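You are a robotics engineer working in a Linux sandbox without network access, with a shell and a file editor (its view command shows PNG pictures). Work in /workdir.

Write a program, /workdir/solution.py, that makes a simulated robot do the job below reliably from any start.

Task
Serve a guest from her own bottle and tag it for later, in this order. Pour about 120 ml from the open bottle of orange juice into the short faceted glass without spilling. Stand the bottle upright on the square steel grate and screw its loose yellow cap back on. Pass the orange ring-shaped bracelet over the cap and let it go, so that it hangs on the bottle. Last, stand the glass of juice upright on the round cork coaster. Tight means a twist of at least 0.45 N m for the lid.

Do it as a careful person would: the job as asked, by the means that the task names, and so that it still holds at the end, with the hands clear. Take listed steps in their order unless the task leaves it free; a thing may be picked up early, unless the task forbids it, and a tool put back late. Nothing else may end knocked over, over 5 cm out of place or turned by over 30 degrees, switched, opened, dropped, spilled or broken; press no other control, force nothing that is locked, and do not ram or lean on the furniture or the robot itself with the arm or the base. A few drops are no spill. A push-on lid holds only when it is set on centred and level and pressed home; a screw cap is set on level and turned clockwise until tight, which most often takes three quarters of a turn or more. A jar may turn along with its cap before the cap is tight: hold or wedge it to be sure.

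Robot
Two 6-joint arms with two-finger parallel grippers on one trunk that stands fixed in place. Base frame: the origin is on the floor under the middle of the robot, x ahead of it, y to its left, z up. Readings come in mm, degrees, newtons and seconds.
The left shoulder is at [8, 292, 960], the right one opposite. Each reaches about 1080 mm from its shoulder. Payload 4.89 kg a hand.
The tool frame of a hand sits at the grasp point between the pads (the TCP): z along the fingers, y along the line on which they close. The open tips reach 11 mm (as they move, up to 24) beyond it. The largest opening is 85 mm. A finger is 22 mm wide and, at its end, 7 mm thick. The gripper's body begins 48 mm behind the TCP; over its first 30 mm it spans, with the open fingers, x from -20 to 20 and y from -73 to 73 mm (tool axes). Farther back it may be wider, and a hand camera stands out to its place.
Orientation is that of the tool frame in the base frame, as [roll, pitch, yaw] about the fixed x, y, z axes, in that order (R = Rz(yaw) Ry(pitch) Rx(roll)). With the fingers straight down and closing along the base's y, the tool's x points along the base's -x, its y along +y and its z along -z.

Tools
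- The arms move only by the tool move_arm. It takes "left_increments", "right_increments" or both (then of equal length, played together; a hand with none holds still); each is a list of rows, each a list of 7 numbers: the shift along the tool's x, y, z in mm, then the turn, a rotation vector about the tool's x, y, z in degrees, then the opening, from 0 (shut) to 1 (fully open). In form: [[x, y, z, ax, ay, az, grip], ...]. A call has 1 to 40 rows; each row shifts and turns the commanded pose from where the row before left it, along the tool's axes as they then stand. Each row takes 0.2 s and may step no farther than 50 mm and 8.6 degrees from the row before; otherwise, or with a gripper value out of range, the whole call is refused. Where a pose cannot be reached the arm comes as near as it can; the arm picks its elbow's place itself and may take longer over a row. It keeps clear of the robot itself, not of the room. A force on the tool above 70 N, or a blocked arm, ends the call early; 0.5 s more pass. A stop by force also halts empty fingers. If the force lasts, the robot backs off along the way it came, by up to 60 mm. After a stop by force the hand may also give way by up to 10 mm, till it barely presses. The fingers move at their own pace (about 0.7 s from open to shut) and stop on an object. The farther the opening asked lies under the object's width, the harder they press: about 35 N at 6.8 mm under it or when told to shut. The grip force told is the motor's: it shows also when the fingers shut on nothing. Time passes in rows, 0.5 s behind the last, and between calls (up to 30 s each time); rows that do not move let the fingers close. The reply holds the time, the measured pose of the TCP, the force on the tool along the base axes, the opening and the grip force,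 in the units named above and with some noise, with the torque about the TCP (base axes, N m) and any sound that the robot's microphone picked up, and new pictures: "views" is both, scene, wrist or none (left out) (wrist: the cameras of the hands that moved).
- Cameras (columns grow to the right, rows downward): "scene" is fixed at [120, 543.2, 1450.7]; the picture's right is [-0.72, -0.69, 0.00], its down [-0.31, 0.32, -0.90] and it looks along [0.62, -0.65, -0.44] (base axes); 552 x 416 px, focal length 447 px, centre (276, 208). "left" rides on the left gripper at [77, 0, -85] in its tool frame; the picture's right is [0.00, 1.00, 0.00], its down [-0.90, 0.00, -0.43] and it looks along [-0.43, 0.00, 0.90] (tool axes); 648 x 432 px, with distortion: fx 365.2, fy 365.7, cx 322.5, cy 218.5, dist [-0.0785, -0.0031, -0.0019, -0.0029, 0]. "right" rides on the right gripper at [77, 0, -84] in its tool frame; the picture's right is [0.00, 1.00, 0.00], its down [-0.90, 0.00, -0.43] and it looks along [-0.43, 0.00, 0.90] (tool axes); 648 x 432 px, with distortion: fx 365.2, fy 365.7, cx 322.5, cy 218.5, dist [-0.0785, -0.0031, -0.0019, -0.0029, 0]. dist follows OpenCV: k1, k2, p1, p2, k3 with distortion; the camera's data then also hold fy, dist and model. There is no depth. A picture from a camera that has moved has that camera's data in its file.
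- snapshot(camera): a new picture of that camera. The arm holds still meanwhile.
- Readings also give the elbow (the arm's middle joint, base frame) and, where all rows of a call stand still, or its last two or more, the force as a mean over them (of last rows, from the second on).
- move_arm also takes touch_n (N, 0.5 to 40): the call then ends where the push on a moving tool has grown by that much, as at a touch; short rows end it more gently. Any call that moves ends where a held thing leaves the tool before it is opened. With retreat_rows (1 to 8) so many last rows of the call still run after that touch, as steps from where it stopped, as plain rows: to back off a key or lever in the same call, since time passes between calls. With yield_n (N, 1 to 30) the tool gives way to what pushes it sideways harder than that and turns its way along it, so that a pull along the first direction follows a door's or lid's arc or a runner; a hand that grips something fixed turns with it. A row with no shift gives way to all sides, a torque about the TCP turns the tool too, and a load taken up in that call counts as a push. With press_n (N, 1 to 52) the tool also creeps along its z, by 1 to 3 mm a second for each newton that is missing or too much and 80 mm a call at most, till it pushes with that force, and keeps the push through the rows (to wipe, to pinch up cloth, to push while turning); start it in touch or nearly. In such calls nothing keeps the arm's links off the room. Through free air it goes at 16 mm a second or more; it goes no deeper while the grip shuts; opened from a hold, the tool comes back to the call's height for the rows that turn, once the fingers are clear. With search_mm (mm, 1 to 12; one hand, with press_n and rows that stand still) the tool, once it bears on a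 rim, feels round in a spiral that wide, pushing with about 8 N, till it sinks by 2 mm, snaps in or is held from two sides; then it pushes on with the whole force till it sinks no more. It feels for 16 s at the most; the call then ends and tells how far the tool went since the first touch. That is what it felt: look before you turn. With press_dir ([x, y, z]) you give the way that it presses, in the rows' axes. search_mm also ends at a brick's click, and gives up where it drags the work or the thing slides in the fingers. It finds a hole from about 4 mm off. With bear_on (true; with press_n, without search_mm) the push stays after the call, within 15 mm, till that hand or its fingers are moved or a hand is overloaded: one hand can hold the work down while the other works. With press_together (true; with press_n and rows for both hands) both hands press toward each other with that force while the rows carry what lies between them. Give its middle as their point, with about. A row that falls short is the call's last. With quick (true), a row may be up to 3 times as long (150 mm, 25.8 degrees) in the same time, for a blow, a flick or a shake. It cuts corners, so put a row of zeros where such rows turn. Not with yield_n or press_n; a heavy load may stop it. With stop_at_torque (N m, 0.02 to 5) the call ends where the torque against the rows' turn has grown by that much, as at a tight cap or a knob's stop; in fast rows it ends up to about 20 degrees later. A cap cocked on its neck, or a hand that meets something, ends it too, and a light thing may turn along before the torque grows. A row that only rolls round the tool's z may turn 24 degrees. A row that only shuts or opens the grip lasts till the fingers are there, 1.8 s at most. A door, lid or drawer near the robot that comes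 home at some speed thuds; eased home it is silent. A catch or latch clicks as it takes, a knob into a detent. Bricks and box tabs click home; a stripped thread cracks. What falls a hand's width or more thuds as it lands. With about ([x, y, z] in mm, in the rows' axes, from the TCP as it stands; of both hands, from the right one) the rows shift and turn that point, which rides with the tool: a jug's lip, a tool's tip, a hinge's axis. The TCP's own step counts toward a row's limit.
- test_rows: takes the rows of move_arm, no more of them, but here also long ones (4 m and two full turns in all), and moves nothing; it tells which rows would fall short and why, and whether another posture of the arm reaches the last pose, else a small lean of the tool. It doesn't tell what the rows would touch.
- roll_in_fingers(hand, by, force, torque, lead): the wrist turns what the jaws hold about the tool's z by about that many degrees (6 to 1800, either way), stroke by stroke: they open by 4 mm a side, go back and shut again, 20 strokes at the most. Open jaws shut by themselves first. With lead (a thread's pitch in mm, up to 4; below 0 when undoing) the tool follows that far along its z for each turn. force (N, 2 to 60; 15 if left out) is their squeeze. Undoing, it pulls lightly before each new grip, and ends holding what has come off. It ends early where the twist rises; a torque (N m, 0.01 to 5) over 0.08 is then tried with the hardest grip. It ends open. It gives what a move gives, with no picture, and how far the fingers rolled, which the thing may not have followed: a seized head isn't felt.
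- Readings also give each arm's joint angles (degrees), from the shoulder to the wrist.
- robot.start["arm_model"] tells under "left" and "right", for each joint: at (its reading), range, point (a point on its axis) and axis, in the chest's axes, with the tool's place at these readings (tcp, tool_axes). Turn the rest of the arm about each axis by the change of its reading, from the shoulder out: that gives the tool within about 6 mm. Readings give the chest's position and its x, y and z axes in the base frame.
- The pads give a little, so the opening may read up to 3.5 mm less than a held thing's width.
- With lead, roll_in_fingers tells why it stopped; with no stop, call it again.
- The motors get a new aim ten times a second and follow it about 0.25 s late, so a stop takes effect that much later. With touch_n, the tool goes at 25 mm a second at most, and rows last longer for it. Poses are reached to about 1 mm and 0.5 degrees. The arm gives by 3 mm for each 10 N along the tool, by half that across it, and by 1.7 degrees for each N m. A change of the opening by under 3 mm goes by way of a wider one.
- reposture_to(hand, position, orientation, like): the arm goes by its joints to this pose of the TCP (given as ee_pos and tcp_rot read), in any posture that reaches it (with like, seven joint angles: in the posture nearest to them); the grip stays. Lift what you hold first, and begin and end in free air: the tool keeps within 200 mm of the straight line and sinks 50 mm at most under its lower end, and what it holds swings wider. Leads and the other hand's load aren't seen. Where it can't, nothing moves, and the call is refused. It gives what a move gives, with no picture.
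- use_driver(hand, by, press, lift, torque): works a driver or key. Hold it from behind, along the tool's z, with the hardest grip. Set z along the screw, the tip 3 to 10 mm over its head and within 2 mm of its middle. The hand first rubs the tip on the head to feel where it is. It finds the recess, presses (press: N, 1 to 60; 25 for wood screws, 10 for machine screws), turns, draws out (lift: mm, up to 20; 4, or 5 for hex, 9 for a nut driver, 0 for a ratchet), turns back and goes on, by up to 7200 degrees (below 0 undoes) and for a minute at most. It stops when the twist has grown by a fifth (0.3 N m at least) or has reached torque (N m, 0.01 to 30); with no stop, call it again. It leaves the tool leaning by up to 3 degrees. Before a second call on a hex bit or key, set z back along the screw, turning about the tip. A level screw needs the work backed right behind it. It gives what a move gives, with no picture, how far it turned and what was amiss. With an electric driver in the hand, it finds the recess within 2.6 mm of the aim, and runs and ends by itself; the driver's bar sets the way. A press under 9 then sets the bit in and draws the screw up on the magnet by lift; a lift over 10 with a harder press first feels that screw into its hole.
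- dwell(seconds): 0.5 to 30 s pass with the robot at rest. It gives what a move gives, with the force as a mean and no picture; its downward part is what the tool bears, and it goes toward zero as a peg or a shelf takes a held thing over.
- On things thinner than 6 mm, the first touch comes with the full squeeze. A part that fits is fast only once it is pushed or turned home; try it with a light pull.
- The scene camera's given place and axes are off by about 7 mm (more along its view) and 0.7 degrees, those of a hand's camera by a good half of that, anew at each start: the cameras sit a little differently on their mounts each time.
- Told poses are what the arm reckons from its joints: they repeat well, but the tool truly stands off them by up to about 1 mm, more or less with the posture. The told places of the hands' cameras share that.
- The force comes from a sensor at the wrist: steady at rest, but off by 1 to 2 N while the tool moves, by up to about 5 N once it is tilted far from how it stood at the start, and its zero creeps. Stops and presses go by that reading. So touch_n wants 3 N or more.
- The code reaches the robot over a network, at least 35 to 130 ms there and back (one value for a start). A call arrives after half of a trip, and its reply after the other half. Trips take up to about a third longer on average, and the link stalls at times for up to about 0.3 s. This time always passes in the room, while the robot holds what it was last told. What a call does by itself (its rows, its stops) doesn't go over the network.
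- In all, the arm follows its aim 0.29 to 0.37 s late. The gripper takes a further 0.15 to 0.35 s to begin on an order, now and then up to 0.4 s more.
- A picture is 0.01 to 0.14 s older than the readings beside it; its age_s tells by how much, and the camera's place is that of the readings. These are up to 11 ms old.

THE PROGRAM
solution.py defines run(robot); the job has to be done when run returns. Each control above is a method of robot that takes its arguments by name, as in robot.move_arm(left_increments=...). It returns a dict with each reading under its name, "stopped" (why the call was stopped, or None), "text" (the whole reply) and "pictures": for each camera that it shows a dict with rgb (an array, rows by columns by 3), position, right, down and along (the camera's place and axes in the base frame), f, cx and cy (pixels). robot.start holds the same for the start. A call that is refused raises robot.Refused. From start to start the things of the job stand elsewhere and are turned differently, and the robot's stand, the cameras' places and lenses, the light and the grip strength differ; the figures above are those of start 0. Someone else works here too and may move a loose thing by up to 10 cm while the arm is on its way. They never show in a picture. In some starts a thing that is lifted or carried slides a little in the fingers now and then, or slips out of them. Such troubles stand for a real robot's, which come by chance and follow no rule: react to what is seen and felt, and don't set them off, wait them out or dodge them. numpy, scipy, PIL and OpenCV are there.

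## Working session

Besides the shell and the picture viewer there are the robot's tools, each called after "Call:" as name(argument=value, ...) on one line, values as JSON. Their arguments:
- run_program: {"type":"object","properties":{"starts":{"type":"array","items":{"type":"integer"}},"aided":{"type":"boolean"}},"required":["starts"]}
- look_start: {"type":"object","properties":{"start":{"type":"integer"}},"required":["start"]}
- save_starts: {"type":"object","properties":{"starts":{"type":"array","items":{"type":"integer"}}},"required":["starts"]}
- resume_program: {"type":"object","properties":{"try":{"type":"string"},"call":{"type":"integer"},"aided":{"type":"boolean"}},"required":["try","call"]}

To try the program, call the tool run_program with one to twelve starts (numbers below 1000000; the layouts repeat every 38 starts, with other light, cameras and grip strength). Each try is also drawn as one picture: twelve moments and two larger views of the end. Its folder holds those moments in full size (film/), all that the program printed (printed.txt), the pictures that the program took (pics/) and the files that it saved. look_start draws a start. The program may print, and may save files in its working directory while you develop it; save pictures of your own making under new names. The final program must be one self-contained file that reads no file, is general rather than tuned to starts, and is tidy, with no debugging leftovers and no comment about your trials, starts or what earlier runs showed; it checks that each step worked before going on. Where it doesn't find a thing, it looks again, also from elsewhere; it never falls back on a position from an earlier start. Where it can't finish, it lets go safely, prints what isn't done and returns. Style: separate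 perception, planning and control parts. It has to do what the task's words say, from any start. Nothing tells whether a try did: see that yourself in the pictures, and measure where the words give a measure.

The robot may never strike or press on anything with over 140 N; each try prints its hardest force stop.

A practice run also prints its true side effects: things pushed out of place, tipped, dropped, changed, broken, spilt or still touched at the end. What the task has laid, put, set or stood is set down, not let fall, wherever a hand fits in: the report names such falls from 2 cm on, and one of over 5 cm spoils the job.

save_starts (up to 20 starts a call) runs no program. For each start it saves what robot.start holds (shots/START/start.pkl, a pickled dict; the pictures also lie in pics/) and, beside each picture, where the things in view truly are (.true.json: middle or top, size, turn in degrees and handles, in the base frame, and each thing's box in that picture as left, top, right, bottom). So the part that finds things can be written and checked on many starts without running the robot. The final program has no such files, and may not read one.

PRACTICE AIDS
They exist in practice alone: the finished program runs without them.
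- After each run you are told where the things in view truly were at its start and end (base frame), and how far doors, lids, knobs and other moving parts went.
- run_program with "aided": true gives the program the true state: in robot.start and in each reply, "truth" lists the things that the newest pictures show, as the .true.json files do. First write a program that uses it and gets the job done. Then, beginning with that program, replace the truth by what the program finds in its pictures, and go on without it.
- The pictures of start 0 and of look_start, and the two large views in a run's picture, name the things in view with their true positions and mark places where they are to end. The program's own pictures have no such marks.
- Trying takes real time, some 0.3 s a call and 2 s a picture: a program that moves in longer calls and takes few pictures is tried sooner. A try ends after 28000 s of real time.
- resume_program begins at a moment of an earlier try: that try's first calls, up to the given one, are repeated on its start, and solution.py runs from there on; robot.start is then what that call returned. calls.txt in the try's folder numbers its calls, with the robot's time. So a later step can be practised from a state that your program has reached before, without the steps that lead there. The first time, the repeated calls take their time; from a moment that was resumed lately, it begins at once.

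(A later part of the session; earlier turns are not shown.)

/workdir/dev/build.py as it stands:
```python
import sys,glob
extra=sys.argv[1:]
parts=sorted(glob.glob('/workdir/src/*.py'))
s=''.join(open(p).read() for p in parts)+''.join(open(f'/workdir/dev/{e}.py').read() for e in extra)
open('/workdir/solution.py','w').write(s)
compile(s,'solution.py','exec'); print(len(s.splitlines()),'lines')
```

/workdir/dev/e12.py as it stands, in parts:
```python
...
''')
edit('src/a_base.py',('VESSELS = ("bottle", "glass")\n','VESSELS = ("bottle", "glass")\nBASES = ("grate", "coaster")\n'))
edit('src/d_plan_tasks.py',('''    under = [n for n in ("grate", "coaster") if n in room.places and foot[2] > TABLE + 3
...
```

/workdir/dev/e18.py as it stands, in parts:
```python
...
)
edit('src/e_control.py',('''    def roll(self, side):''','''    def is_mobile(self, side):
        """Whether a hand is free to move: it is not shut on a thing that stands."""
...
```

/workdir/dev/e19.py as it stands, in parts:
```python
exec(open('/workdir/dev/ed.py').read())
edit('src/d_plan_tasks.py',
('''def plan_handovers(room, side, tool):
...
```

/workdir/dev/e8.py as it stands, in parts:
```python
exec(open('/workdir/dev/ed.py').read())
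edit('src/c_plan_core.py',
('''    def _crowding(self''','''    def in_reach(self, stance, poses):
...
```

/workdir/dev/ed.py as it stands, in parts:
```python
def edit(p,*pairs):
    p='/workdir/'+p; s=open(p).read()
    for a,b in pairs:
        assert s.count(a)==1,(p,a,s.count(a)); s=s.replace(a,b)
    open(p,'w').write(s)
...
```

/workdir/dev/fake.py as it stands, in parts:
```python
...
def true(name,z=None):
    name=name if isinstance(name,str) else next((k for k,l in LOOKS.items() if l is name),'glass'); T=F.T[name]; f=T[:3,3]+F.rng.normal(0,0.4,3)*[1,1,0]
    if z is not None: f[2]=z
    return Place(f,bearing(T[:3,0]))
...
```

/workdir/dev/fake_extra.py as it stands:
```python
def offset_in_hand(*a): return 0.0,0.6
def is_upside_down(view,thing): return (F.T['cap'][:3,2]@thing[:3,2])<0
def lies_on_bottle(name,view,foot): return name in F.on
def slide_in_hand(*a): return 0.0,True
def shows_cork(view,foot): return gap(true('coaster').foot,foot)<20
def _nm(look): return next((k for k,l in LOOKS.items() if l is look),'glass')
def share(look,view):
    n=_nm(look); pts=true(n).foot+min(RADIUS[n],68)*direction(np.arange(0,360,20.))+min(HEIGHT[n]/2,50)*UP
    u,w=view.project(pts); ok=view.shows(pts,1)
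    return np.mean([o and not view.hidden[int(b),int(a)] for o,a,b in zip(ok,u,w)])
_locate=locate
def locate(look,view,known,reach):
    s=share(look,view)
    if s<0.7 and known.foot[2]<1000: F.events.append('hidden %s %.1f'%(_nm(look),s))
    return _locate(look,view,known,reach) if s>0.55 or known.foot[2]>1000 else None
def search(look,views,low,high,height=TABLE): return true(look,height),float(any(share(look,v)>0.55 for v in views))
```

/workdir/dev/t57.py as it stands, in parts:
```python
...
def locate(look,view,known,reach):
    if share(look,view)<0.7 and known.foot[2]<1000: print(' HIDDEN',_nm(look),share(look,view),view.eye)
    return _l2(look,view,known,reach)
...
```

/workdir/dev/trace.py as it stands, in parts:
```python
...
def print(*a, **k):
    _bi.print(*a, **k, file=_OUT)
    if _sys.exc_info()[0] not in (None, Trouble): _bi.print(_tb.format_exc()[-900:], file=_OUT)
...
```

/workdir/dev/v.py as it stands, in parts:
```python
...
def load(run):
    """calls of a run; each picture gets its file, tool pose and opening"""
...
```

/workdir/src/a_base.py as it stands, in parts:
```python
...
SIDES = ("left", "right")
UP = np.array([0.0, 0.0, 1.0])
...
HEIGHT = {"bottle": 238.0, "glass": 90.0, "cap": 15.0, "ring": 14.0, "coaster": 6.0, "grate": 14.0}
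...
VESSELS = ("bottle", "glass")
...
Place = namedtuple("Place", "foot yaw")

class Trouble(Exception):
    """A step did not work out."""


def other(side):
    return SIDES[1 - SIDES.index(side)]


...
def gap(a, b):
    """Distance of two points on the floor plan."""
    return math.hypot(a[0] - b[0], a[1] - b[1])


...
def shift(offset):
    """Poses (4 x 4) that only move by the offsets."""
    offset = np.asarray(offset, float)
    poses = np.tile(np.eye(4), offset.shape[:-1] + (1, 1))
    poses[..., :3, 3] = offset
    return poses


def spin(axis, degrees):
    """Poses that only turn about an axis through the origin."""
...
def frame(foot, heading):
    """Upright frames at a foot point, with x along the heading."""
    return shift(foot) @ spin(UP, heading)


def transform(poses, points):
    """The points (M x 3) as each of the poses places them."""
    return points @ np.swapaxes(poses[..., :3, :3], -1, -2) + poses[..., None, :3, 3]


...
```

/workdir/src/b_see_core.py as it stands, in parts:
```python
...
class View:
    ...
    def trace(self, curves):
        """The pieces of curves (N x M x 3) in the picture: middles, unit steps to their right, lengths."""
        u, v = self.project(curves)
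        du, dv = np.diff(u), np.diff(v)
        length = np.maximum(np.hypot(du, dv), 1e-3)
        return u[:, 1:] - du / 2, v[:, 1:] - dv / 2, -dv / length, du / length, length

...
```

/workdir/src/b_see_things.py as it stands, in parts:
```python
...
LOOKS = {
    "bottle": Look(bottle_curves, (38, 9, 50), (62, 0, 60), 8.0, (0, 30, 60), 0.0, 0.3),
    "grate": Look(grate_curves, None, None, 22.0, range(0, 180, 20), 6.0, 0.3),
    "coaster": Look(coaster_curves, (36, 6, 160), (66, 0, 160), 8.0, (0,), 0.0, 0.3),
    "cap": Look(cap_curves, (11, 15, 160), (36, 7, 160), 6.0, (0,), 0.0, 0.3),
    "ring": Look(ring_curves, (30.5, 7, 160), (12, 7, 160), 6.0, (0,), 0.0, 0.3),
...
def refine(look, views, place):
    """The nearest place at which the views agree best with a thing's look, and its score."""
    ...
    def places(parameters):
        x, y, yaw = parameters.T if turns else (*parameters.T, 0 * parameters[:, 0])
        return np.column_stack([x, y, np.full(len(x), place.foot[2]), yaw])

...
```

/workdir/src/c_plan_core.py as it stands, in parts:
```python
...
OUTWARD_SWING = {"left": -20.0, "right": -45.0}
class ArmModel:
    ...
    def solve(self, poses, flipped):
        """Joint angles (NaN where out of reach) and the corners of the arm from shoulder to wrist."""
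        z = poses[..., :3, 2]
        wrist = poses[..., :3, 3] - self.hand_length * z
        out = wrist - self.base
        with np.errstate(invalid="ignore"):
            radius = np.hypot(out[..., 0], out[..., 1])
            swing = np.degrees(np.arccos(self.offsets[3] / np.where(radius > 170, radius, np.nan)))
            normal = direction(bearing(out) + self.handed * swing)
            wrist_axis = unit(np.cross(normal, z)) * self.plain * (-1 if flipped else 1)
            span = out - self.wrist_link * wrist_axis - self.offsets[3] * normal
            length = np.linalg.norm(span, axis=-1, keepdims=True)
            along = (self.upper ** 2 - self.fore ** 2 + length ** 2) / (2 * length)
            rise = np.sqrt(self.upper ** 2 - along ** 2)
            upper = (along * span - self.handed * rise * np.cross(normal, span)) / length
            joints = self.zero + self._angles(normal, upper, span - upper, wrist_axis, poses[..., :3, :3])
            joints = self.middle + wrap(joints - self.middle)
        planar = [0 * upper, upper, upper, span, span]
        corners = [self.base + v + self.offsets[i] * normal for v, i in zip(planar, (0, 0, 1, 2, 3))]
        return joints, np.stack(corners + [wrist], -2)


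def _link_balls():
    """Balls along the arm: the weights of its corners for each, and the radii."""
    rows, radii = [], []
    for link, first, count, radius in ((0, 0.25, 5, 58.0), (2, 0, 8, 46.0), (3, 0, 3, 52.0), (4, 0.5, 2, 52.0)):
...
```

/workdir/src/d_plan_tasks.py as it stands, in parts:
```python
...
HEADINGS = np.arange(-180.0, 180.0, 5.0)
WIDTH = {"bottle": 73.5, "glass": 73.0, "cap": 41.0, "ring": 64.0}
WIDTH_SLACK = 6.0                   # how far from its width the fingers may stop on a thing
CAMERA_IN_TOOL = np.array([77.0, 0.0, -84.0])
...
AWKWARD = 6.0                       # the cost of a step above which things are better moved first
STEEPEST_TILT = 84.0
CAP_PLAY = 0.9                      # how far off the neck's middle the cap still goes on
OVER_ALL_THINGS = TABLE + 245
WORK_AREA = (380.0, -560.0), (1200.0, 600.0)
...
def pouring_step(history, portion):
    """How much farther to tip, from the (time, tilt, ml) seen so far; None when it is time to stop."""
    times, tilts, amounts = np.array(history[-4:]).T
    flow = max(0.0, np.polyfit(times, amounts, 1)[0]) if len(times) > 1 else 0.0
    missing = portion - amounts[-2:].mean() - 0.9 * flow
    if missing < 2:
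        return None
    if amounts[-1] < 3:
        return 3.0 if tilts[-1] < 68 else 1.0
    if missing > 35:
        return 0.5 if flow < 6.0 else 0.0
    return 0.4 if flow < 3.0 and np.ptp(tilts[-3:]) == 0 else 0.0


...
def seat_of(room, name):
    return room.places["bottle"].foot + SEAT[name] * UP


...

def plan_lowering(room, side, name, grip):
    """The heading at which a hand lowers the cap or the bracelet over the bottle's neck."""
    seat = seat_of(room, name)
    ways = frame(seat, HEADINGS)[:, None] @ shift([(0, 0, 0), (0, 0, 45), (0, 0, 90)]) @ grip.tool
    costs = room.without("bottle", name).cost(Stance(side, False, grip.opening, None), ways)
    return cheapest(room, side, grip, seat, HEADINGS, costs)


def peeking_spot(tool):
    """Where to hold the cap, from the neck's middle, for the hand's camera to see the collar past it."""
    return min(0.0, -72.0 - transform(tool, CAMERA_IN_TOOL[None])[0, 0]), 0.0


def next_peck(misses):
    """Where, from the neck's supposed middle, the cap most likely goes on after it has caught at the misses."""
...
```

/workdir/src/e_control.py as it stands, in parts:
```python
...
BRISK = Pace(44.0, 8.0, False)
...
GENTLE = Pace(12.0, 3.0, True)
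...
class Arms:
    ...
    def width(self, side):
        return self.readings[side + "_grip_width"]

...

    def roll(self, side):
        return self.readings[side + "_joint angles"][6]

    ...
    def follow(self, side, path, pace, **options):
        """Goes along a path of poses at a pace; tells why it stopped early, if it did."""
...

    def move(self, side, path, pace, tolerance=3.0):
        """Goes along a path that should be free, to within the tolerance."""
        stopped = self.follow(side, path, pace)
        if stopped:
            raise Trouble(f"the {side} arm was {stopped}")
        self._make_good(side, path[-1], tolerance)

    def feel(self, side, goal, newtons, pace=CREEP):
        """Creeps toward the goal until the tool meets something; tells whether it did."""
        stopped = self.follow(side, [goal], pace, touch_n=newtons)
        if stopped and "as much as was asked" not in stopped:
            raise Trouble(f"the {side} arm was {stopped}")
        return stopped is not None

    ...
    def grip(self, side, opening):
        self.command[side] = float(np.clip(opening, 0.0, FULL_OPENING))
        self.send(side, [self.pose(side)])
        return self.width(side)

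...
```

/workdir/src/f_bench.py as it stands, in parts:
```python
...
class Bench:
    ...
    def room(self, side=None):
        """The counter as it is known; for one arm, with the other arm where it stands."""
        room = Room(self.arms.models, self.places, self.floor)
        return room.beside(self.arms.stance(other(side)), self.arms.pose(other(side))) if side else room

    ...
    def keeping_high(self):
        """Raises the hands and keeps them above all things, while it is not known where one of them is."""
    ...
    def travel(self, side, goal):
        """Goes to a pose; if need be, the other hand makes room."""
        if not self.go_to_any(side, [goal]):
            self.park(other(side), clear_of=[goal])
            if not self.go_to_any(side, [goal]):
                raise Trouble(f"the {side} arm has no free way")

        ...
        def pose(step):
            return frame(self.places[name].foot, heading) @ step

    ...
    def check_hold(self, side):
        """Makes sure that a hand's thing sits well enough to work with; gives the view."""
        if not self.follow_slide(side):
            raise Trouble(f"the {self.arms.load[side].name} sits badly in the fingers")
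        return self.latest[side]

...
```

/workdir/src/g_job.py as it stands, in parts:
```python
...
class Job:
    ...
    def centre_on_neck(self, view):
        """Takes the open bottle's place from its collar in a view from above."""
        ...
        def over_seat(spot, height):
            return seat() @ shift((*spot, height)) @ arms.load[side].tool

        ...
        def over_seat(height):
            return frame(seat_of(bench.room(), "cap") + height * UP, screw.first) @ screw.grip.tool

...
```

```bash
cd /workdir && cat > dev/t72.py <<'E'
import pickle,glob,json,numpy as np
def truth(k):
    T={}
    for f in glob.glob(f'shots/{k}/pics/*.true.json'):
        j=json.load(open(f)); j=j if isinstance(j,list) else j.get('things',j)
        for t in (j if isinstance(j,list) else j.values()): T[t['name']]=t
    return T
ks=sorted(int(p.split('/')[-2]) for p in glob.glob('shots/*/start.pkl'))
rows=[]
for k in ks:
    S=pickle.load(open(f'shots/{k}/start.pkl','rb'))
    rows.append([k]+[x for s in ('left','right') for x in (*S[s+'_ee_pos'],S[s+'_joint angles'][0],S[s+'_joint angles'][5],*S[s+'_tcp_rot'][1:2])])
R=np.array(rows); np.set_printoptions(precision=0,suppress=True,linewidth=200)
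print(R.min(0));print(R.max(0)); print(R[(R[:,4]<-3)|(R[:,10]<-3)|(R[:,4]>35)|(R[:,10]>35)])
print(json.dumps(json.load(open('shots/68/pics/000_scene.true.json')))[:600])
E
python dev/t72.py
```

```text
[   0.  317.   18. 1250.   -4.   90.   -0.  228. -686. 1250.  -78.   90.   -0.]
[1208.  491.  310. 1352.   36.   90.    0.  499.  -38. 1375.   34.   90.    0.]
[[   2.  385.   44. 1318.   34.   90.    0.  499. -350. 1251.   -8.   90.    0.]
 [  26.  383.   64. 1251.   32.   90.    0.  327. -344. 1371.  -13.   90.    0.]
 [  68.  384.   56. 1251.   32.   90.    0.  228. -576. 1320.  -78.   90.    0.]
 [1014.  386.   35. 1314.   34.   90.    0.  459. -416. 1279.  -19.   90.    0.]
 [1018.  371.  115. 1291.   26.   90.    0.  304. -679. 1290.  -69.   90.    0.]
 [1028.  381.   71. 1286.   31.   90.    0.  359. -310. 1328.   -5.   90.    0.]
 [1030.  382.   68. 1298.   31.   90.    0.  313. -671. 1288.  -67.   90.    0.]
 [1043.  467.  310. 1251.   -4.   90.    0.  382.  -65. 1251.   32.   90.    0.]
 [1052.  386.   44. 1319.   34.   90.    0.  345. -326. 1375.   -8.   90.    0.]
 [1056.  384.   51. 1278.   33.   90.   -0.  455. -328. 1251.   -6.   90.    0.]
 [1066.  385.   50. 1251.   33.   90.    0.  431. -358. 1282.  -12.   90.    0.]
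 [1069.  385.   49. 1251.   33.   90.    0.  299. -686. 1309.  -70.   90.    0.]
 [1090.  387.   30. 1275.   35.   90.    0.  354. -316. 1332.   -6.   90.    0.]
 [1094.  369.  118. 1310.   26.   90.   -0.  444. -342. 1282.   -8.   90.    0.]
 [1104.  387.   29. 1251.   35.   90.    0.  354. -314. 1365.   -6.   90.   -0.]
 [1128.  388.   18. 1251.   36.   90.    0.  412. -381. 1290.  -16.   90.    0.]
 [1142.  388.   22. 1317.   36.   90.    0.  347. -324. 1337.   -8.   90.    0.]]
{"time_s": 0.0, "things": [{"name": "orange juice bottle", "centre": [966.0, -384.0, 1016.0], "size": [74.0, 74.0, 233.0], "yaw": 143.0, "tilt": 0, "foot_top_z": [900.0, 1133.0], "box": [70, 163, 117, 286]}, {"name": "faceted glass", "centre": [1021.0, 109.0, 945.0], "size": [84.0, 82.0, 90.0], "yaw": 52.0, "tilt": 0, "foot_top_z": [900.0, 990.0], "box": [243, 294, 307, 380]}, {"name": "drip tray grate", "centre": [730.0, -106.0, 907.0], "size": [136.0, 136.0, 14.0], "yaw": -90.0, "tilt": 0, "foot_top_z": [900.0, 914.0], "box": [232, 253, 325, 291]}, {"name": "guest bracelet", "centre": [566.0
```

```bash
cd /workdir && python - <<'E'
import json
for k in (30,68,1018,1056,1094,2,1028,1066):
    j=json.load(open(f'shots/{k}/pics/000_scene.true.json'))
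    print(k,k%38,[(t['name'][-6:],t['centre'][:2],t['yaw']) for t in sorted(j['things'],key=lambda t:t['name'])])
E
cat dev/fk.sh; cat dev/fake.py | head -150
```

```text
30 30 [('oaster', [849.0, 223.0], 59.0), (' grate', [730.0, -106.0], -90.0), (' glass', [1021.0, 109.0], 52.0), ('acelet', [566.0, -215.0], 138.0), ('lid', [700.0, -216.0], -90.0), ('bottle', [966.0, -384.0], 143.0)]
68 30 [('oaster', [849.0, 223.0], 59.0), (' grate', [730.0, -106.0], -90.0), (' glass', [1021.0, 109.0], 52.0), ('acelet', [566.0, -215.0], 138.0), ('bottle', [966.0, -384.0], 143.0)]
1018 30 [('oaster', [849.0, 223.0], 59.0), (' grate', [730.0, -106.0], -90.0), (' glass', [1021.0, 109.0], 52.0), ('acelet', [566.0, -215.0], 138.0), ('bottle', [966.0, -384.0], 143.0)]
1056 30 [('oaster', [849.0, 223.0], 59.0), (' grate', [730.0, -106.0], -90.0), (' glass', [1021.0, 109.0], 52.0), ('acelet', [566.0, -215.0], 138.0), ('lid', [700.0, -216.0], -90.0), ('bottle', [966.0, -384.0], 143.0)]
1094 30 [('oaster', [849.0, 223.0], 59.0), (' grate', [730.0, -106.0], -90.0), (' glass', [1021.0, 109.0], 52.0), ('acelet', [566.0, -215.0], 138.0), ('bottle', [966.0, -384.0], 143.0)]
2 2 [('oaster', [632.0, 175.0], -60.0), (' grate', [718.0, -157.0], 162.0), (' glass', [946.0, -96.0], -14.0), ('acelet', [773.0, -438.0], 159.0), ('lid', [700.0, -280.0], -90.0), ('bottle', [967.0, -343.0], -101.0)]
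1028 2 [('oaster', [632.0, 175.0], -60.0), (' grate', [718.0, -157.0], 162.0), (' glass', [946.0, -96.0], -14.0), ('acelet', [773.0, -438.0], 159.0), ('bottle', [967.0, -343.0], -101.0)]
1066 2 [('oaster', [632.0, 175.0], -60.0), (' grate', [718.0, -157.0], 162.0), (' glass', [946.0, -96.0], -14.0), ('acelet', [773.0, -438.0], 159.0), ('bottle', [967.0, -343.0], -101.0)]
cd /workdir; python dev/fake.py $1 $2 $3 $(seq 0 18) > dev/f0.txt 2>&1 &
python dev/fake.py $1 $2 $3 $(seq 19 37) > dev/f1.txt 2>&1; wait
cat dev/f0.txt dev/f1.txt | grep -c " ok "; cat dev/f0.txt dev/f1.txt | grep -v "^[0-9]* ok .*cpu [0-9]* *$" | cut -c1-${4:-260}
"""Kinematic stand-in for the robot, with perception replaced by the truth: checks planning and the job's logic."""
import sys,glob,pickle,json,time,traceback
for f in sorted(glob.glob('/workdir/src/*.py')): exec(compile(open(f).read(),f,'exec'))
np.set_printoptions(precision=1,suppress=True,linewidth=200)
import warnings; warnings.simplefilter('ignore')
LAY=pickle.load(open('/workdir/dev/layouts.pkl','rb'))
class Refused(Exception): pass
class Fake:
    Refused=Refused
    def __init__(s,k,seed=0,push=0,drop=0):
        s.start=pickle.load(open(f'/workdir/shots/{k}/start.pkl','rb')); s.r={a:b for a,b in s.start.items() if a!='pictures'}
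        s.M={a:ArmModel(s.start,a) for a in SIDES}; s.rng=np.random.default_rng(seed*100+k)
        s.T={n:frame(np.array(p[0]),p[1]) for n,p in LAY[k].items()}; s.pose={}; s.flip={a:False for a in SIDES}; s.w={a:85. for a in SIDES}
        for a in SIDES:
            P=shift(s.r[a+'_ee_pos']); P[:3,:3]=Rotation.from_euler('xyz',s.r[a+'_tcp_rot'],degrees=True).as_matrix(); s.pose[a]=P
        s.held={a:None for a in SIDES}; s.t=0; s.on=set(); s.angle=0; s.ml=0; s.push=push; s.drop=drop; s.events=[]; s.calls=0; s.upside=False
    def places(s): return {n:Place(T[:3,3].copy(),bearing(T[:3,0])) for n,T in s.T.items() if n not in s.on and all(not h or h[0]!=n for h in s.held.values())}
    def reply(s,stopped=None):
        s.calls+=1
        for a in SIDES:
            P=s.pose[a]; j=s.M[a].solve(P[None],s.flip[a])[0][0]
            s.r.update({a+'_ee_pos':P[:3,3].tolist(),a+'_tcp_rot':Rotation.from_matrix(P[:3,:3]).as_euler('xyz',degrees=True).tolist(),a+'_grip_width':s.w[a],a+'_joint angles':[*j[:2],0,*j[2:]],
              a+'_torque':[0,0,min(.7,max(0,s.angle-265)*.03) if s.held[a] and s.held[a][0]=='cap' else 0]})
        return {**s.r,'time':s.t,'stopped':stopped}
    def ground(s,n,T):
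        if n in SEAT and 'bottle' in s.places() and gap(T[:3,3],s.T['bottle'][:3,3])<12: return s.T['bottle'][2,3]+SEAT[n]+(4 if n=='ring' else 0)
        return ground_under(Room(s.M,{k:v for k,v in s.places().items() if k!=n}),T[:3,3])[2]
    def move_arm(s,about=None,touch_n=None,stop_at_torque=None,press_n=None,press_dir=None,**kw):
        (key,rows),=kw.items(); a=key.split('_')[0]; assert 1<=len(rows)<=40,len(rows); s.t+=0.8
        for row in rows:
            if np.linalg.norm(row[:3])>50 or np.linalg.norm(row[3:6])>8.6 or not 0<=row[6]<=1: raise Refused(str(row))
            D=shift(row[:3]); D[:3,:3]=Rotation.from_rotvec(row[3:6],degrees=True).as_matrix()
            if about is not None: D=shift(about)@D@shift(-np.array(about))
            P=s.pose[a]@D; j=s.M[a].solve(P[None],s.flip[a])[0][0]; s.t+=0.2
            if not np.isfinite(j).all() or abs(j[5])>175: s.events.append('unreachable %s %s %s'%(a,j,[f.name for f in traceback.extract_stack()[-9:-4]])); return s.reply()
            h=s.held[a]; s.pose[a]=P
            if h and h[0]=='cap' and about is not None:
                s.angle+=np.linalg.norm(row[3:6])
                if stop_at_torque and s.angle>272: return s.reply('torque')
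            elif h:
                s.T[h[0]]=T=P@h[1]
                if h[0]=='bottle':
                    for n in s.on: s.T[n]=T@shift(SEAT[n]*UP)
                    s.ml=max(s.ml,s.ml+0.3*(23*(math.degrees(math.acos(min(1,T[2,2])))-73)-s.ml))
                if touch_n and T[2,3]-(HEIGHT[h[0]] if T[2,2]<0 else 0)<s.ground(h[0],T): return s.reply('as much as was asked')
                if s.drop and h[0] in SEAT and T[2,3]>980 and s.rng.random()<0.03:
                    p=T[:3,3]+s.rng.normal(0,50,3); p[2]=900
                    if elbow_room(Room(s.M,s.places()),h[0],p)>5:
                        s.drop-=1; s.T[h[0]]=frame(p,0.); s.held[a]=None; s.w[a]=0; s.events.append('drop '+h[0])
                        if h[0]=='cap' and s.rng.random()<0.6: s.T['cap']=s.T['cap']@shift(15*UP)@spin((1,0,0),180.); s.events.append('upside')
                        return s.reply('the held thing left the tool')
            near={n:p for n,p in s.places().items() if np.linalg.norm(P[:3,3]-p.foot)<260 and n!='grate'}
            if s.push and near and s.rng.random()<0.02:
                n=min(near,key=lambda n:gap(near[n].foot,P[:3,3])); p=near[n].foot+s.rng.uniform(40,100)*direction(s.rng.uniform(0,360))
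                if np.linalg.norm(P[:3,3]-near[n].foot)>170 and near[n].foot[2]<901 and p[0]<1080 and elbow_room(Room(s.M,s.places()),n,p)>25 and not (n=='glass' and s.ml):
                    s.push-=1; s.T[n][:3,3]=p; s.events.append('push '+n)
            c=row[6]*85
            if h and c>s.w[a]:
                s.held[a]=None; n=h[0]
                if not any(s.held[b] and s.held[b][0]==n for b in SIDES) and n not in s.on:
                    T=s.T[n]; g=s.ground(n,T); up=HEIGHT[n]*(T[2,2]<0)
                    if T[2,3]-up-g>8: s.events.append('FALL %s %.0f'%(n,T[2,3]-g))
                    T[2,3]=g+up
                    if g>1000: s.on.add(n)
            if not s.held[a]:
                s.w[a]=c
                for n in WIDTH:
                    q=(np.linalg.inv(s.T[n])@P)[:3,3]
                    if c<WIDTH[n] and np.hypot(*q[:2])<22 and 0<q[2]+(20 if HEIGHT[n]<20 else 0)<HEIGHT[n]+(55 if HEIGHT[n]<20 else -30) and not (n=='ring' and n in s.on):
                        s.held[a]=(n,np.linalg.inv(P)@s.T[n]); s.w[a]=WIDTH[n]
        return s.reply()
    def dwell(s,seconds): s.t+=seconds; return s.reply()
    def snapshot(s,camera): s.t+=0.3; return {'pictures':{camera:s.start['pictures'][camera]}}
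    def reposture_to(s,hand,position,orientation,like):
        P=shift(position); P[:3,:3]=Rotation.from_euler('xyz',orientation,degrees=True).as_matrix(); s.pose[hand]=P; s.flip[hand]=like[5]<0; s.t+=4; return s.reply()
def true(name,z=None):
    name=name if isinstance(name,str) else next((k for k,l in LOOKS.items() if l is name),'glass'); T=F.T[name]; f=T[:3,3]+F.rng.normal(0,0.4,3)*[1,1,0]
    if z is not None: f[2]=z
    return Place(f,bearing(T[:3,0]))
def locate(name,view,known,reach):
    p=true(name,known.foot[2]); return p if gap(p.foot,known.foot)<reach*1.2 and view.shows(true(name).foot+10*UP) else None
def search(name,views,low,high,height=TABLE): return true(name,height),float(any(v.shows(true(name).foot) for v in views))
def refine(name,views,place): return true(name,place.foot[2]),0.6
def find_collar(view,foot): p=true('bottle').foot; return p if gap(p,foot)<12 else None
def juice_in_glass(view,foot): return F.ml
def looks_the_same(a,b,name,foot): return gap(true(name).foot,foot)<16
def mount_from_pads(views,told): return told
def chip_yaw(views,foot): return true('ring').yaw
exec(open('/workdir/dev/fake_extra.py').read())
if __name__=='__main__':
    seed,push,drop=map(int,sys.argv[1:4]); ks=[int(a) for a in sys.argv[4:]] or range(38); P0=print
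    for k in ks:
        F=Fake(k,seed,push,drop); out=[]; print=lambda *a:out.append(' '.join(map(str,a))); t=time.time()
        try: run(F)
        except Exception: out.append(traceback.format_exc()[-700:])
        ok=gap(F.T['bottle'][:3,3],F.T['grate'][:3,3])<10 and gap(F.T['glass'][:3,3],F.T['coaster'][:3,3])<10 and F.on=={'cap','ring'} and F.angle>280
        P0(k,'ok' if ok else 'FAILED','ml %.0f t %.0f calls %d cpu %.0f'%(F.ml,F.t,F.calls,time.time()-t),F.events[:6] or '',out[:5] or '',flush=True)
```

```bash
cd /workdir && cp -r src dev/src_bak_c && cat dev/ed.py dev/fake_extra.py && cat > dev/e20.py <<'E'
exec(open('/workdir/dev/ed.py').read())
edit('src/a_base.py',('''class Trouble(Exception):
    """A step did not work out."""
''','''class Trouble(Exception):
    """A step did not work out."""


class Bump(Trouble):
    """An arm was stopped where its way should have been free."""
'''))
edit('src/c_plan_core.py',('''        return joints, np.stack(corners + [wrist], -2)
''','''        return joints, np.stack(corners + [wrist], -2)

    def swung(self, pose, degrees):
        """Poses of the tool with only the shoulder's first joint turned by so much."""
        return shift(self.base) @ spin(UP, self.senses[0] * degrees) @ shift(-self.base) @ pose
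'''))
edit('src/d_plan_tasks.py',('''    ways = frame(seat, HEADINGS)[:, None] @ shift([(0, 0, 0), (0, 0, 45), (0, 0, 90)]) @ grip.tool
''','''    ways = frame(seat, HEADINGS)[:, None] @ shift([(0, 0, 0), (0, 0, 80), peeking_offset(name, grip.tool)]) @ grip.tool
'''),('''def peeking_spot(tool):
    """Where to hold the cap, from the neck's middle, for the hand's camera to see the collar past it."""
    return min(0.0, -72.0 - transform(tool, CAMERA_IN_TOOL[None])[0, 0]), 0.0


''',''),('''def plan_lowering(room''','''def peeking_offset(name, tool):
    """Where to hold the cap or the bracelet, from its seat, for the hand's camera to see the neck past it."""
    if name == "cap":
        return min(0.0, -72.0 - transform(tool, CAMERA_IN_TOOL[None])[0, 0]), 0.0, 40.0
    dip = math.degrees(math.asin(-tool[2, 2]))
    return np.interp(dip, (60, 90), (0, 32)), 0.0, np.interp(dip, (50, 60), (85, 128))


def plan_lowering(room'''))
edit('src/e_control.py',('''        stopped = self.follow(side, path, pace)
        if stopped:
            raise Trouble(f"the {side} arm was {stopped}")''','''        stopped = self.follow(side, path, pace)
        if stopped:
            raise self._mishap(side, stopped)'''),
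('''        if stopped and "as much as was asked" not in stopped:
            raise Trouble(f"the {side} arm was {stopped}")''','''        if stopped and "as much as was asked" not in stopped:
            raise self._mishap(side, stopped)'''),
('''    def move(self, side, path''','''    def _mishap(self, side, stopped):
        slipped = self.load[side] and self.width(side) < WIDTH[self.load[side].name] - WIDTH_SLACK
        return (Trouble if slipped else Bump)(f"the {side} arm was {stopped}")

    def move(self, side, path'''),
('''    def roll(self, side):''','''    def swing(self, side):
        return self.readings[side + "_joint angles"][0]

    def roll(self, side):'''))
E
grep -h "Setback" runs/01[4-8]*/trace.txt | sed 's/^ *[0-9]* #[0-9]* //' | cut -c1-170 | sort | uniq -c | sort -rn
```

```text
def edit(p,*pairs):
    p='/workdir/'+p; s=open(p).read()
    for a,b in pairs:
        assert s.count(a)==1,(p,a,s.count(a)); s=s.replace(a,b)
    open(p,'w').write(s)
def cut(p,a,b,new):
    p='/workdir/'+p; s=open(p).read(); assert s.count(a)==1,(a,s.count(a)); i=s.index(a); j=s.index(b,i) if b else len(s)
    open(p,'w').write(s[:i]+new+s[j:])
def offset_in_hand(*a): return 0.0,0.6
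def is_upside_down(view,thing): return (F.T['cap'][:3,2]@thing[:3,2])<0
def lies_on_bottle(name,view,foot): return name in F.on
def slide_in_hand(*a): return 0.0,True
def shows_cork(view,foot): return gap(true('coaster').foot,foot)<20
def _nm(look): return next((k for k,l in LOOKS.items() if l is look),'glass')
def share(look,view):
    n=_nm(look); pts=true(n).foot+min(RADIUS[n],68)*direction(np.arange(0,360,20.))+min(HEIGHT[n]/2,50)*UP
    u,w=view.project(pts); ok=view.shows(pts,1)
    return np.mean([o and not view.hidden[int(b),int(a)] for o,a,b in zip(ok,u,w)])
_locate=locate
def locate(look,view,known,reach):
    s=share(look,view)
    if s<0.7 and known.foot[2]<1000: F.events.append('hidden %s %.1f'%(_nm(look),s))
    return _locate(look,view,known,reach) if s>0.55 or known.foot[2]>1000 else None
def search(look,views,low,high,height=TABLE): return true(look,height),float(any(share(look,v)>0.55 for v in views))
      4 Setback: the right arm has no free way.
      4 Setback: the glass could not be taken.
      3 Setback: there is no room to set the glass down.
      2 Setback: the right arm was stopped in row 14 (right hand): the arm was blocked (forearm on something outside); the commanded pose is now the measured one.
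      2 Setback: the neck is not where it was.
      2 Setback: the cap is not to be seen on the bottle.
      2 Setback: the cap does not go on.
      2 Setback: the bracelet caught on the cap.
      1 Setback: the right arm was stopped in row 19 (right hand): the held thing left the tool; the commanded pose is now the measured one.
      1 Setback: the right arm was stopped in row 13 (right hand): the arm was blocked (forearm on something outside); the commanded pose is now the measured one.
      1 Setback: the left arm was stopped in row 15 (left hand): the held thing left the tool; the commanded pose is now the measured one.
      1 Setback: the cap cannot be brought over the bottle.
      1 Setback: reposture_to was refused: it found no way there; nothing moved.
      1 Setback the right arm was stopped in row 14 (right hand): the held thing left the tool; the commanded pose is now the measured one
      1 Setback the left arm was stopped in row 10 (left hand): the held thing left the tool; the commanded pose is now the measured one
```

```bash
cd /workdir && python - <<'E'
s=open('dev/e20.py').read()
s=s.replace('''    def _mishap(self, side, stopped):
        slipped = self.load[side] and self.width(side) < WIDTH[self.load[side].name] - WIDTH_SLACK
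        return (Trouble if slipped else Bump)(f"the {side} arm was {stopped}")
''','''    @staticmethod
    def _mishap(side, stopped):
        return (Trouble if "left the tool" in stopped else Bump)(f"the {side} arm was {stopped}")
''')
s+='''
edit('src/f_bench.py',("""    def set_posture(self, side, flipped):""","""    def swing_in(self, side):
        \\"\\"\\"Brings an arm that stands far out to the side round to the counter.\\"\\"\\"
        arms = self.arms
        if (excess := OUTWARD_SWING[side] + 10 - arms.swing(side)) > 0:
            arms.move(side, arms.models[side].swung(arms.pose(side), np.linspace(0, excess, 12)[1:]), BRISK)

    def set_posture(self, side, flipped):"""),
("""        views = []
        for side in SIDES:
            with self.keeping_high():""","""        views = []
        for side in SIDES:
            self.swing_in(side)
        for side in SIDES:
            with self.keeping_high():"""))
edit('src/g_job.py',("""        over = bench.places["bottle"].foot + (HEIGHT["bottle"] + 27) * UP
        bench.travel(side, frame(over, lowering.heading) @ self.arms.load[side].tool)
""","""        tool = self.arms.load[side].tool
        bench.travel(side, frame(seat_of(bench.room(), name), lowering.heading) @ shift(peeking_offset(name, tool)) @ tool)
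"""),
("""        for height in (40.0, 15.0):
            arms.move(side, [over_seat(peeking_spot(arms.load[side].tool), height)], GENTLE)
            self.centre_on_neck(bench.check_hold(side))
""","""        self.centre_on_neck(bench.check_hold(side))
        arms.move(side, [over_seat(peeking_offset("cap", arms.load[side].tool)[:2], 15.0)], GENTLE)
        self.centre_on_neck(bench.check_hold(side))
"""),
("""; tells how far off it was.\\"\\"\\"
        bottle = self.bench.places["bottle"]
        cap = locate(LOOKS["cap"], view, Place(seat_of(self.bench.room(), "cap") + height * UP, 0.0), 15.0)
        if cap is None:
            self.bench.lost.add("bottle")
            raise Trouble("the cap is not to be seen on the bottle")
        self.bench.places["bottle"] = bottle._replace(foot=np.append(cap.foot[:2], bottle.foot[2]))
        return gap(cap.foot, bottle.foot)
""",""".\\"\\"\\"
        bottle = self.bench.places["bottle"]
        cap, score = refine(LOOKS["cap"], [view], Place(seat_of(self.bench.room(), "cap") + height * UP, 0.0))
        if score < LOOKS["cap"].least or gap(cap.foot, bottle.foot) > 12:
            self.bench.lost.add("bottle")
            raise Trouble("the cap is not to be seen on the bottle")
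        self.bench.places["bottle"] = bottle._replace(foot=np.append(cap.foot[:2], bottle.foot[2]))
"""),
("""            arms.move(side, [over_seat(90.0)], GENTLE)
""","""            arms.move(side, [over_seat(80.0)], GENTLE)
            bench.lost.add("bottle")
"""),
("""                setbacks, shaken = setbacks + 1, True
""","""                setbacks, shaken = setbacks + 1, True
                if isinstance(trouble, Bump):
                    self.bench.lost |= self.bench.places.keys() & set(VESSELS)
"""))
'''
open('dev/e20.py','w').write(s)
E
python dev/e20.py && diff -r dev/src_bak_c src | grep -c '^[<>]'; cat dev/trace.py; cat dev/spy.py
```

```text
64

WEIGH = False
def _wrap(cls, meth, after):
    f = getattr(cls, meth)
    def g(self, *a, **k):
        r = f(self, *a, **k); after(self, r, *a, **k); return r
    setattr(cls, meth, g)
def _n(): return sum(e['call'] != 'note' for e in LOG) - 1
def _t(b): return '%4.0f #%d' % (b.arms.readings['time'], _n())
def _err(b, name):
    if name not in TRUTH or name not in b.places: return ''
    p, t = b.places[name], TRUTH[name]
    return 'err %s' % (p.foot[:2] - t['centre'][:2]) + (' yaw %.0f' % wrap(p.yaw - t['yaw'], 90) if name == 'bottle' else '') + (' TILT %s' % t['tilt'] if t.get('tilt', 0) > 2 else '')
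def _spot(b, r, side, name, *a, **k):
    note(what='spot', name=name, place=tuple(b.places[name]), off=r, juice=b.juice, n=_n())
    print(_t(b), 'spot', side[0], name, 'off %.1f' % r, _err(b, name), 'MOVED?' if r > 12 else '')
_wrap(Bench, 'spot', _spot)
_wrap(Bench, 'search_counter', lambda b, r, name, views: print(_t(b), 'found', name, b.places[name].foot, _err(b, name)))
_wrap(Bench, 'seize', lambda b, r, name, plan: print(_t(b), 'seized', name, r[0], 'dip %.0f' % math.degrees(math.asin(min(1, -r[1][2, 2]))), 'width', b.arms.width(r[0]), 'force', b.arms.readings[r[0] + '_grasp_force']))
def _hold(b, r, side):
    name = b.arms.load[side].name; note(what='hold', side=side, load=tuple(b.arms.load[side]), n=_n())
    t = LOG[-2]['truth'].get(name) if 'truth' in LOG[-2] else None
    if t:
        P = b.held_pose(side); d = np.array(t['centre']) - (P[:3, 3] + P[:3, 2] * t['size'][2] / 2); tilt = math.degrees(math.acos(np.clip(P[2, 2], -1, 1)))
        print(_t(b), 'hold', name, 'true-believed', d, 'tilt %s/%.0f' % (t['tilt'], tilt), '' if r else 'BADLY', 'SLID?' if np.linalg.norm(d) > 4 or abs(t['tilt'] - tilt) > 2.5 else '')
_wrap(Bench, 'follow_slide', _hold)
_wrap(Bench, 'survey', lambda b, r: note(what='mounts', mounts=b.mounts))
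_ps = pouring_step
def pouring_step(history, portion):
    r = _ps(history, portion); print(' %.1f:%.0f' % history[-1][1:], end='' if r is not None else '\n'); return r
def _weigh(arms, side):
    arms.wait(1.0); arms.wait(2.5); return arms.force(side)[2]
if WEIGH:
    _reach = Bench.reach
    def _reach2(b, name, grasp):
        r = _reach(b, name, grasp)
        if r is not None and name in VESSELS: b.w0 = _weigh(b.arms, grasp.side)
        return r
    Bench.reach = _reach2
    _take = Bench.take
    def _take2(b, name, plan):
        had = b.hand_with(name); side = _take(b, name, plan)
        if not had and name in VESSELS: print('WEIGHT lifted %s %.0f g, seen %.0f' % (name, (b.w0 - _weigh(b.arms, side)) / 9.81 * 1000, b.juice))
        return side
    Bench.take = _take2
    _lower = Bench.lower
    def _lower2(b, side):
        if b.arms.load[side].name in VESSELS: b.w0 = _weigh(b.arms, side)
        return _lower(b, side)
    Bench.lower = _lower2
    _ls = Bench.let_stand
    def _ls2(b, side):
        name = b.arms.load[side].name; _ls(b, side)
        if name in VESSELS: print('WEIGHT stood %s %.0f g, seen %.0f' % (name, (_weigh(b.arms, side) - b.w0) / 9.81 * 1000, b.juice))
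    Bench.let_stand = _ls2
_np = next_peck
def next_peck(misses):
    r = _np(misses); print('peck aim', r, 'after', np.array(misses[-1:])); return r
_rel = Bench.release
def _rel2(b, side):
    name = b.arms.load[side].name
    if name in SEAT and 'bottle' in b.places:
        P = b.held_pose(side); print(_t(b), 'release', name, 'at', P[:3, :3].T @ (P[:3, 3] - seat_of(b.room(), name)))
    _rel(b, side)
Bench.release = _rel2
def _true(name): return TRUTH[name]['centre'] + [TRUTH[name]['tilt']] if name in TRUTH else ''
_wrap(Job, 'centre_on_neck', lambda j, r, view: print(_t(j.bench), 'collar', _err(j.bench, 'bottle')))
_wrap(Job, 'centre_on_cap', lambda j, r, view, h: print(_t(j.bench), 'cap seen, off %.1f' % r, _err(j.bench, 'bottle'), _true('cap')))
_wrap(Arms, 'screw', lambda a, r, side, point, degrees, until=None: print('  screw %.0f%s tz %.2f z %.1f roll %.0f' % (degrees, ' STOP' if r else '', a.twist(side, point), a.pose(side)[2, 3], a.roll(side)), a.force(side)))
_lts = looks_the_same
def looks_the_same(before, after, name, foot):
    points = foot + np.insert(grid((2.0, 2.0), int(0.45 * RADIUS[name]) + 4), 2, HEIGHT[name], axis=1)
    a, b = (view.sample(fine_detail, points) for view in (before, after)); seen = np.isfinite(a + b)
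    r = _lts(before, after, name, foot); print('same?', name, r, 'seen %.2f corr %.2f' % (seen.mean(), np.corrcoef(a[seen], b[seen])[0, 1] if seen.sum() > 9 else 0), '' if r else 'MOVED?'); return r
_lob = lies_on_bottle
def lies_on_bottle(name, view, foot):
    r = _lob(name, view, foot); p, s = refine(LOOKS[name], [view], Place(foot + SEAT[name] * UP, 0.0)); print('on bottle?', name, r, 'score %.2f off %.1f' % (s, gap(p.foot, foot))); return r
_iud = is_upside_down
def is_upside_down(view, cap):
    r = _iud(view, cap); print('upside down?', r, _true('cap')); return r
def _step(f):
    def g(j):
        b = j.bench
        note(what='state', step=f.__name__, n=_n(), places={k: tuple(v) for k, v in b.places.items()}, mounts=dict(b.mounts), juice=b.juice,
             load={k: v and tuple(v) for k, v in b.arms.load.items()}, command=dict(b.arms.command), achieved=set(j.achieved))
        print(_t(b), '=====', f.__name__, 'juice %.0f' % b.juice); return f(j)
    return g
for _m in ('pour', 'stand_bottle', 'set_cap_on', 'tighten_cap', 'hang_bracelet', 'serve_glass', 'leave'): setattr(Job, _m, _step(getattr(Job, _m)))
SETBACKS = 3
import io as _io, builtins as _bi
_OUT = _io.StringIO()
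def print(*a, **k):
    _bi.print(*a, **k, file=_OUT)
    if _sys.exc_info()[0] not in (None, Trouble): _bi.print(_tb.format_exc()[-900:], file=_OUT)
_run2 = run
def run(robot):
    try: _run2(robot)
    finally:
        s = _OUT.getvalue(); open('trace.txt', 'w').write(s)
        _bi.print('\n'.join([l[:160] for l in s.splitlines() if any(w in l for w in ('Setback', 'Not done', 'While', 'MOVED', 'SLID', 'TILT', 'Error', 'File', 'calls', 'leave', 'WEIGHT'))][-9:]))


# ---- development only: records every call ----
import pickle as _pickle, sys as _sys, time as _time, traceback as _tb
np.set_printoptions(precision=1, suppress=True, linewidth=200)
LOG = []
TRUTH = {}
_KEY = {'bottle': 'bottle', 'glass': 'glass', 'grate': 'grate', 'bracelet': 'ring', 'coaster': 'coaster', 'lid': 'cap'}
def note(**kw):
    LOG.append(dict(call='note', **kw))
class Spy:
    def __init__(s, robot):
        s._r = robot; s.start = robot.start; s.Refused = robot.Refused
        s._take('start', {}, robot.start)
    def _take(s, name, kw, r):
        tags = []; f = _sys._getframe(2)
        while f and len(tags) < 9:
            if f.f_code.co_name == 'run': break
            n = f.f_locals.get('name'); tags.append(f.f_code.co_name + (':' + n if isinstance(n, str) else '')); f = f.f_back
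        truth = r.get('truth') or []
        truth = {_KEY.get(t['name'].split()[-1], t['name']): t for t in (truth['things'] if isinstance(truth, dict) else truth)}
        if r.get('pictures'): TRUTH.update(truth)
        rr = {k: v for k, v in r.items() if k not in ('pictures', 'truth')}
        pics = {c: {k: v for k, v in p.items() if k != 'rgb'} for c, p in (r.get('pictures') or {}).items()}
        LOG.append(dict(call=name, kw=kw, r=rr, pics=pics, truth=truth, tags=tags[::-1], wall=_time.time(), cpu=_time.process_time()))
    def __getattr__(s, name):
        def call(**kw):
            r = getattr(s._r, name)(**kw); s._take(name, kw, r); return r
        return call
_real_run = run
def run(robot):
    try:
        _real_run(Spy(robot))
    except Exception:
        print(_tb.format_exc())
    finally:
        _pickle.dump(LOG, open('log.pkl', 'wb'))
        calls = [e for e in LOG if e['call'] != 'note']
        print('calls', len(calls), 'pics', sum(len(e['pics']) for e in calls), 'wall %.0f cpu %.0f' % (calls[-1]['wall'] - calls[0]['wall'], calls[-1]['cpu'] - calls[0]['cpu']), 'sim', [e['r']['time'] for e in calls if 'time' in e['r']][-1])
```

```bash
cd /workdir && python - <<'E'
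exec(open('/workdir/dev/ed.py').read())
edit('src/d_plan_tasks.py',("math.degrees(math.asin(-tool[2, 2]))","math.degrees(math.atan2(-tool[2, 2], tool[0, 2]))"))
edit('dev/trace.py',("'cap seen, off %.1f' % r,","'cap seen, score %.2f' % refine(LOOKS['cap'], [view], Place(seat_of(j.bench.room(), 'cap') + h * UP, 0.0))[1],"))
E
for d in runs/01[4-8]_start*; do python - $d <<'E'
import sys,re
s=open(sys.argv[1]+'/trace.txt').read()
m=re.findall(r'((?: [\d.]+:\d+)+)\n',s); j=re.findall(r'stand_bottle juice (\d+)',s)
if m and j: print(sys.argv[1][5:],len(m),' '.join(m[-1].split()[-6:]),'->',j[0])
E
done 2>/dev/null
```

```text
015_start38 2 78.2:115 78.2:116 78.2:117 78.6:120 -> 116
015_start39 1 78.5:103 78.5:109 78.5:111 78.5:121 -> 118
015_start43 1 78.0:115 78.0:117 -> 116
015_start45 1 78.3:119 -> 115
015_start51 1 78.0:115 78.0:121 -> 115
015_start52 1 77.9:110 77.9:113 77.9:118 78.3:120 -> 115
015_start57 1 78.3:119 -> 112
015_start72 1 77.8:113 77.8:114 78.2:116 78.2:122 -> 115
016_start44 1 78.4:118 -> 118
016_start47 1 77.9:114 77.9:117 77.9:120 -> 114
016_start49 1 77.9:108 78.3:115 78.3:116 -> 115
016_start54 1 78.0:101 78.0:106 78.0:112 78.0:119 -> 112
016_start55 1 77.9:119 78.3:122 -> 120
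016_start56 1 77.9:118 -> 117
016_start59 1 77.9:116 78.3:119 -> 113
016_start77 1 77.9:109 77.9:110 78.3:113 78.3:119 -> 115
018_start61 1 77.4:106 77.8:114 77.8:115 77.8:118 -> 110
018_start62 1 77.8:121 -> 113
018_start63 1 77.4:104 77.8:108 77.8:115 77.8:121 -> 112
018_start64 1 78.3:123 -> 119
018_start66 1 78.4:124 -> 120
018_start67 1 78.0:107 78.0:113 78.0:116 -> 114
018_start70 1 77.9:120 -> 113
018_start73 1 77.9:109 77.9:109 78.3:117 78.3:119 -> 113
018_start74 1 77.9:106 77.9:109 78.3:117 78.3:120 -> 117
018_start75 1 78.0:108 78.0:109 78.4:112 78.4:120 -> 118
018_start85 1 77.9:117 77.9:122 -> 116
```

```bash
cd /workdir && python - <<'E'
exec(open('/workdir/dev/ed.py').read())
edit('src/d_plan_tasks.py',("    missing = portion - amounts[-2:].mean() - 0.9 * flow\n","    missing = portion + RIPPLES - amounts[-2:].mean() - 0.9 * flow\n"),
("STEEPEST_TILT = 84.0\n","STEEPEST_TILT = 84.0\nRIPPLES = 4.0                       # how much fuller the glass looks while juice runs in\n"))
edit('dev/fake.py',("LAY[k].items()","LAY[k%38].items()"))
E
(python dev/fake.py 0 0 0 68 1018 1030 1069 1128 > dev/f2.txt 2>&1 &  python dev/fake.py 0 0 0 1142 1014 1043 1104 1090 > dev/f3.txt 2>&1; wait); cat dev/f2.txt dev/f3.txt | cut -c1-250; bash dev/fk.sh 1 0 0
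```

```text
68 ok ml 124 t 330 calls 131 cpu 7  
1018 ok ml 124 t 329 calls 131 cpu 7  
1030 ok ml 124 t 336 calls 137 cpu 6  
1069 ok ml 124 t 330 calls 129 cpu 6  
1128 ok ml 124 t 295 calls 119 cpu 6  
1142 ok ml 124 t 305 calls 121 cpu 6  
1014 ok ml 124 t 295 calls 119 cpu 6  
1043 ok ml 124 t 341 calls 133 cpu 8  
1104 ok ml 124 t 305 calls 121 cpu 6  
1090 ok ml 124 t 294 calls 119 cpu 6  
38
```

```bash
cd /workdir && python dev/build.py spy trace
```

```text
2435 lines
```

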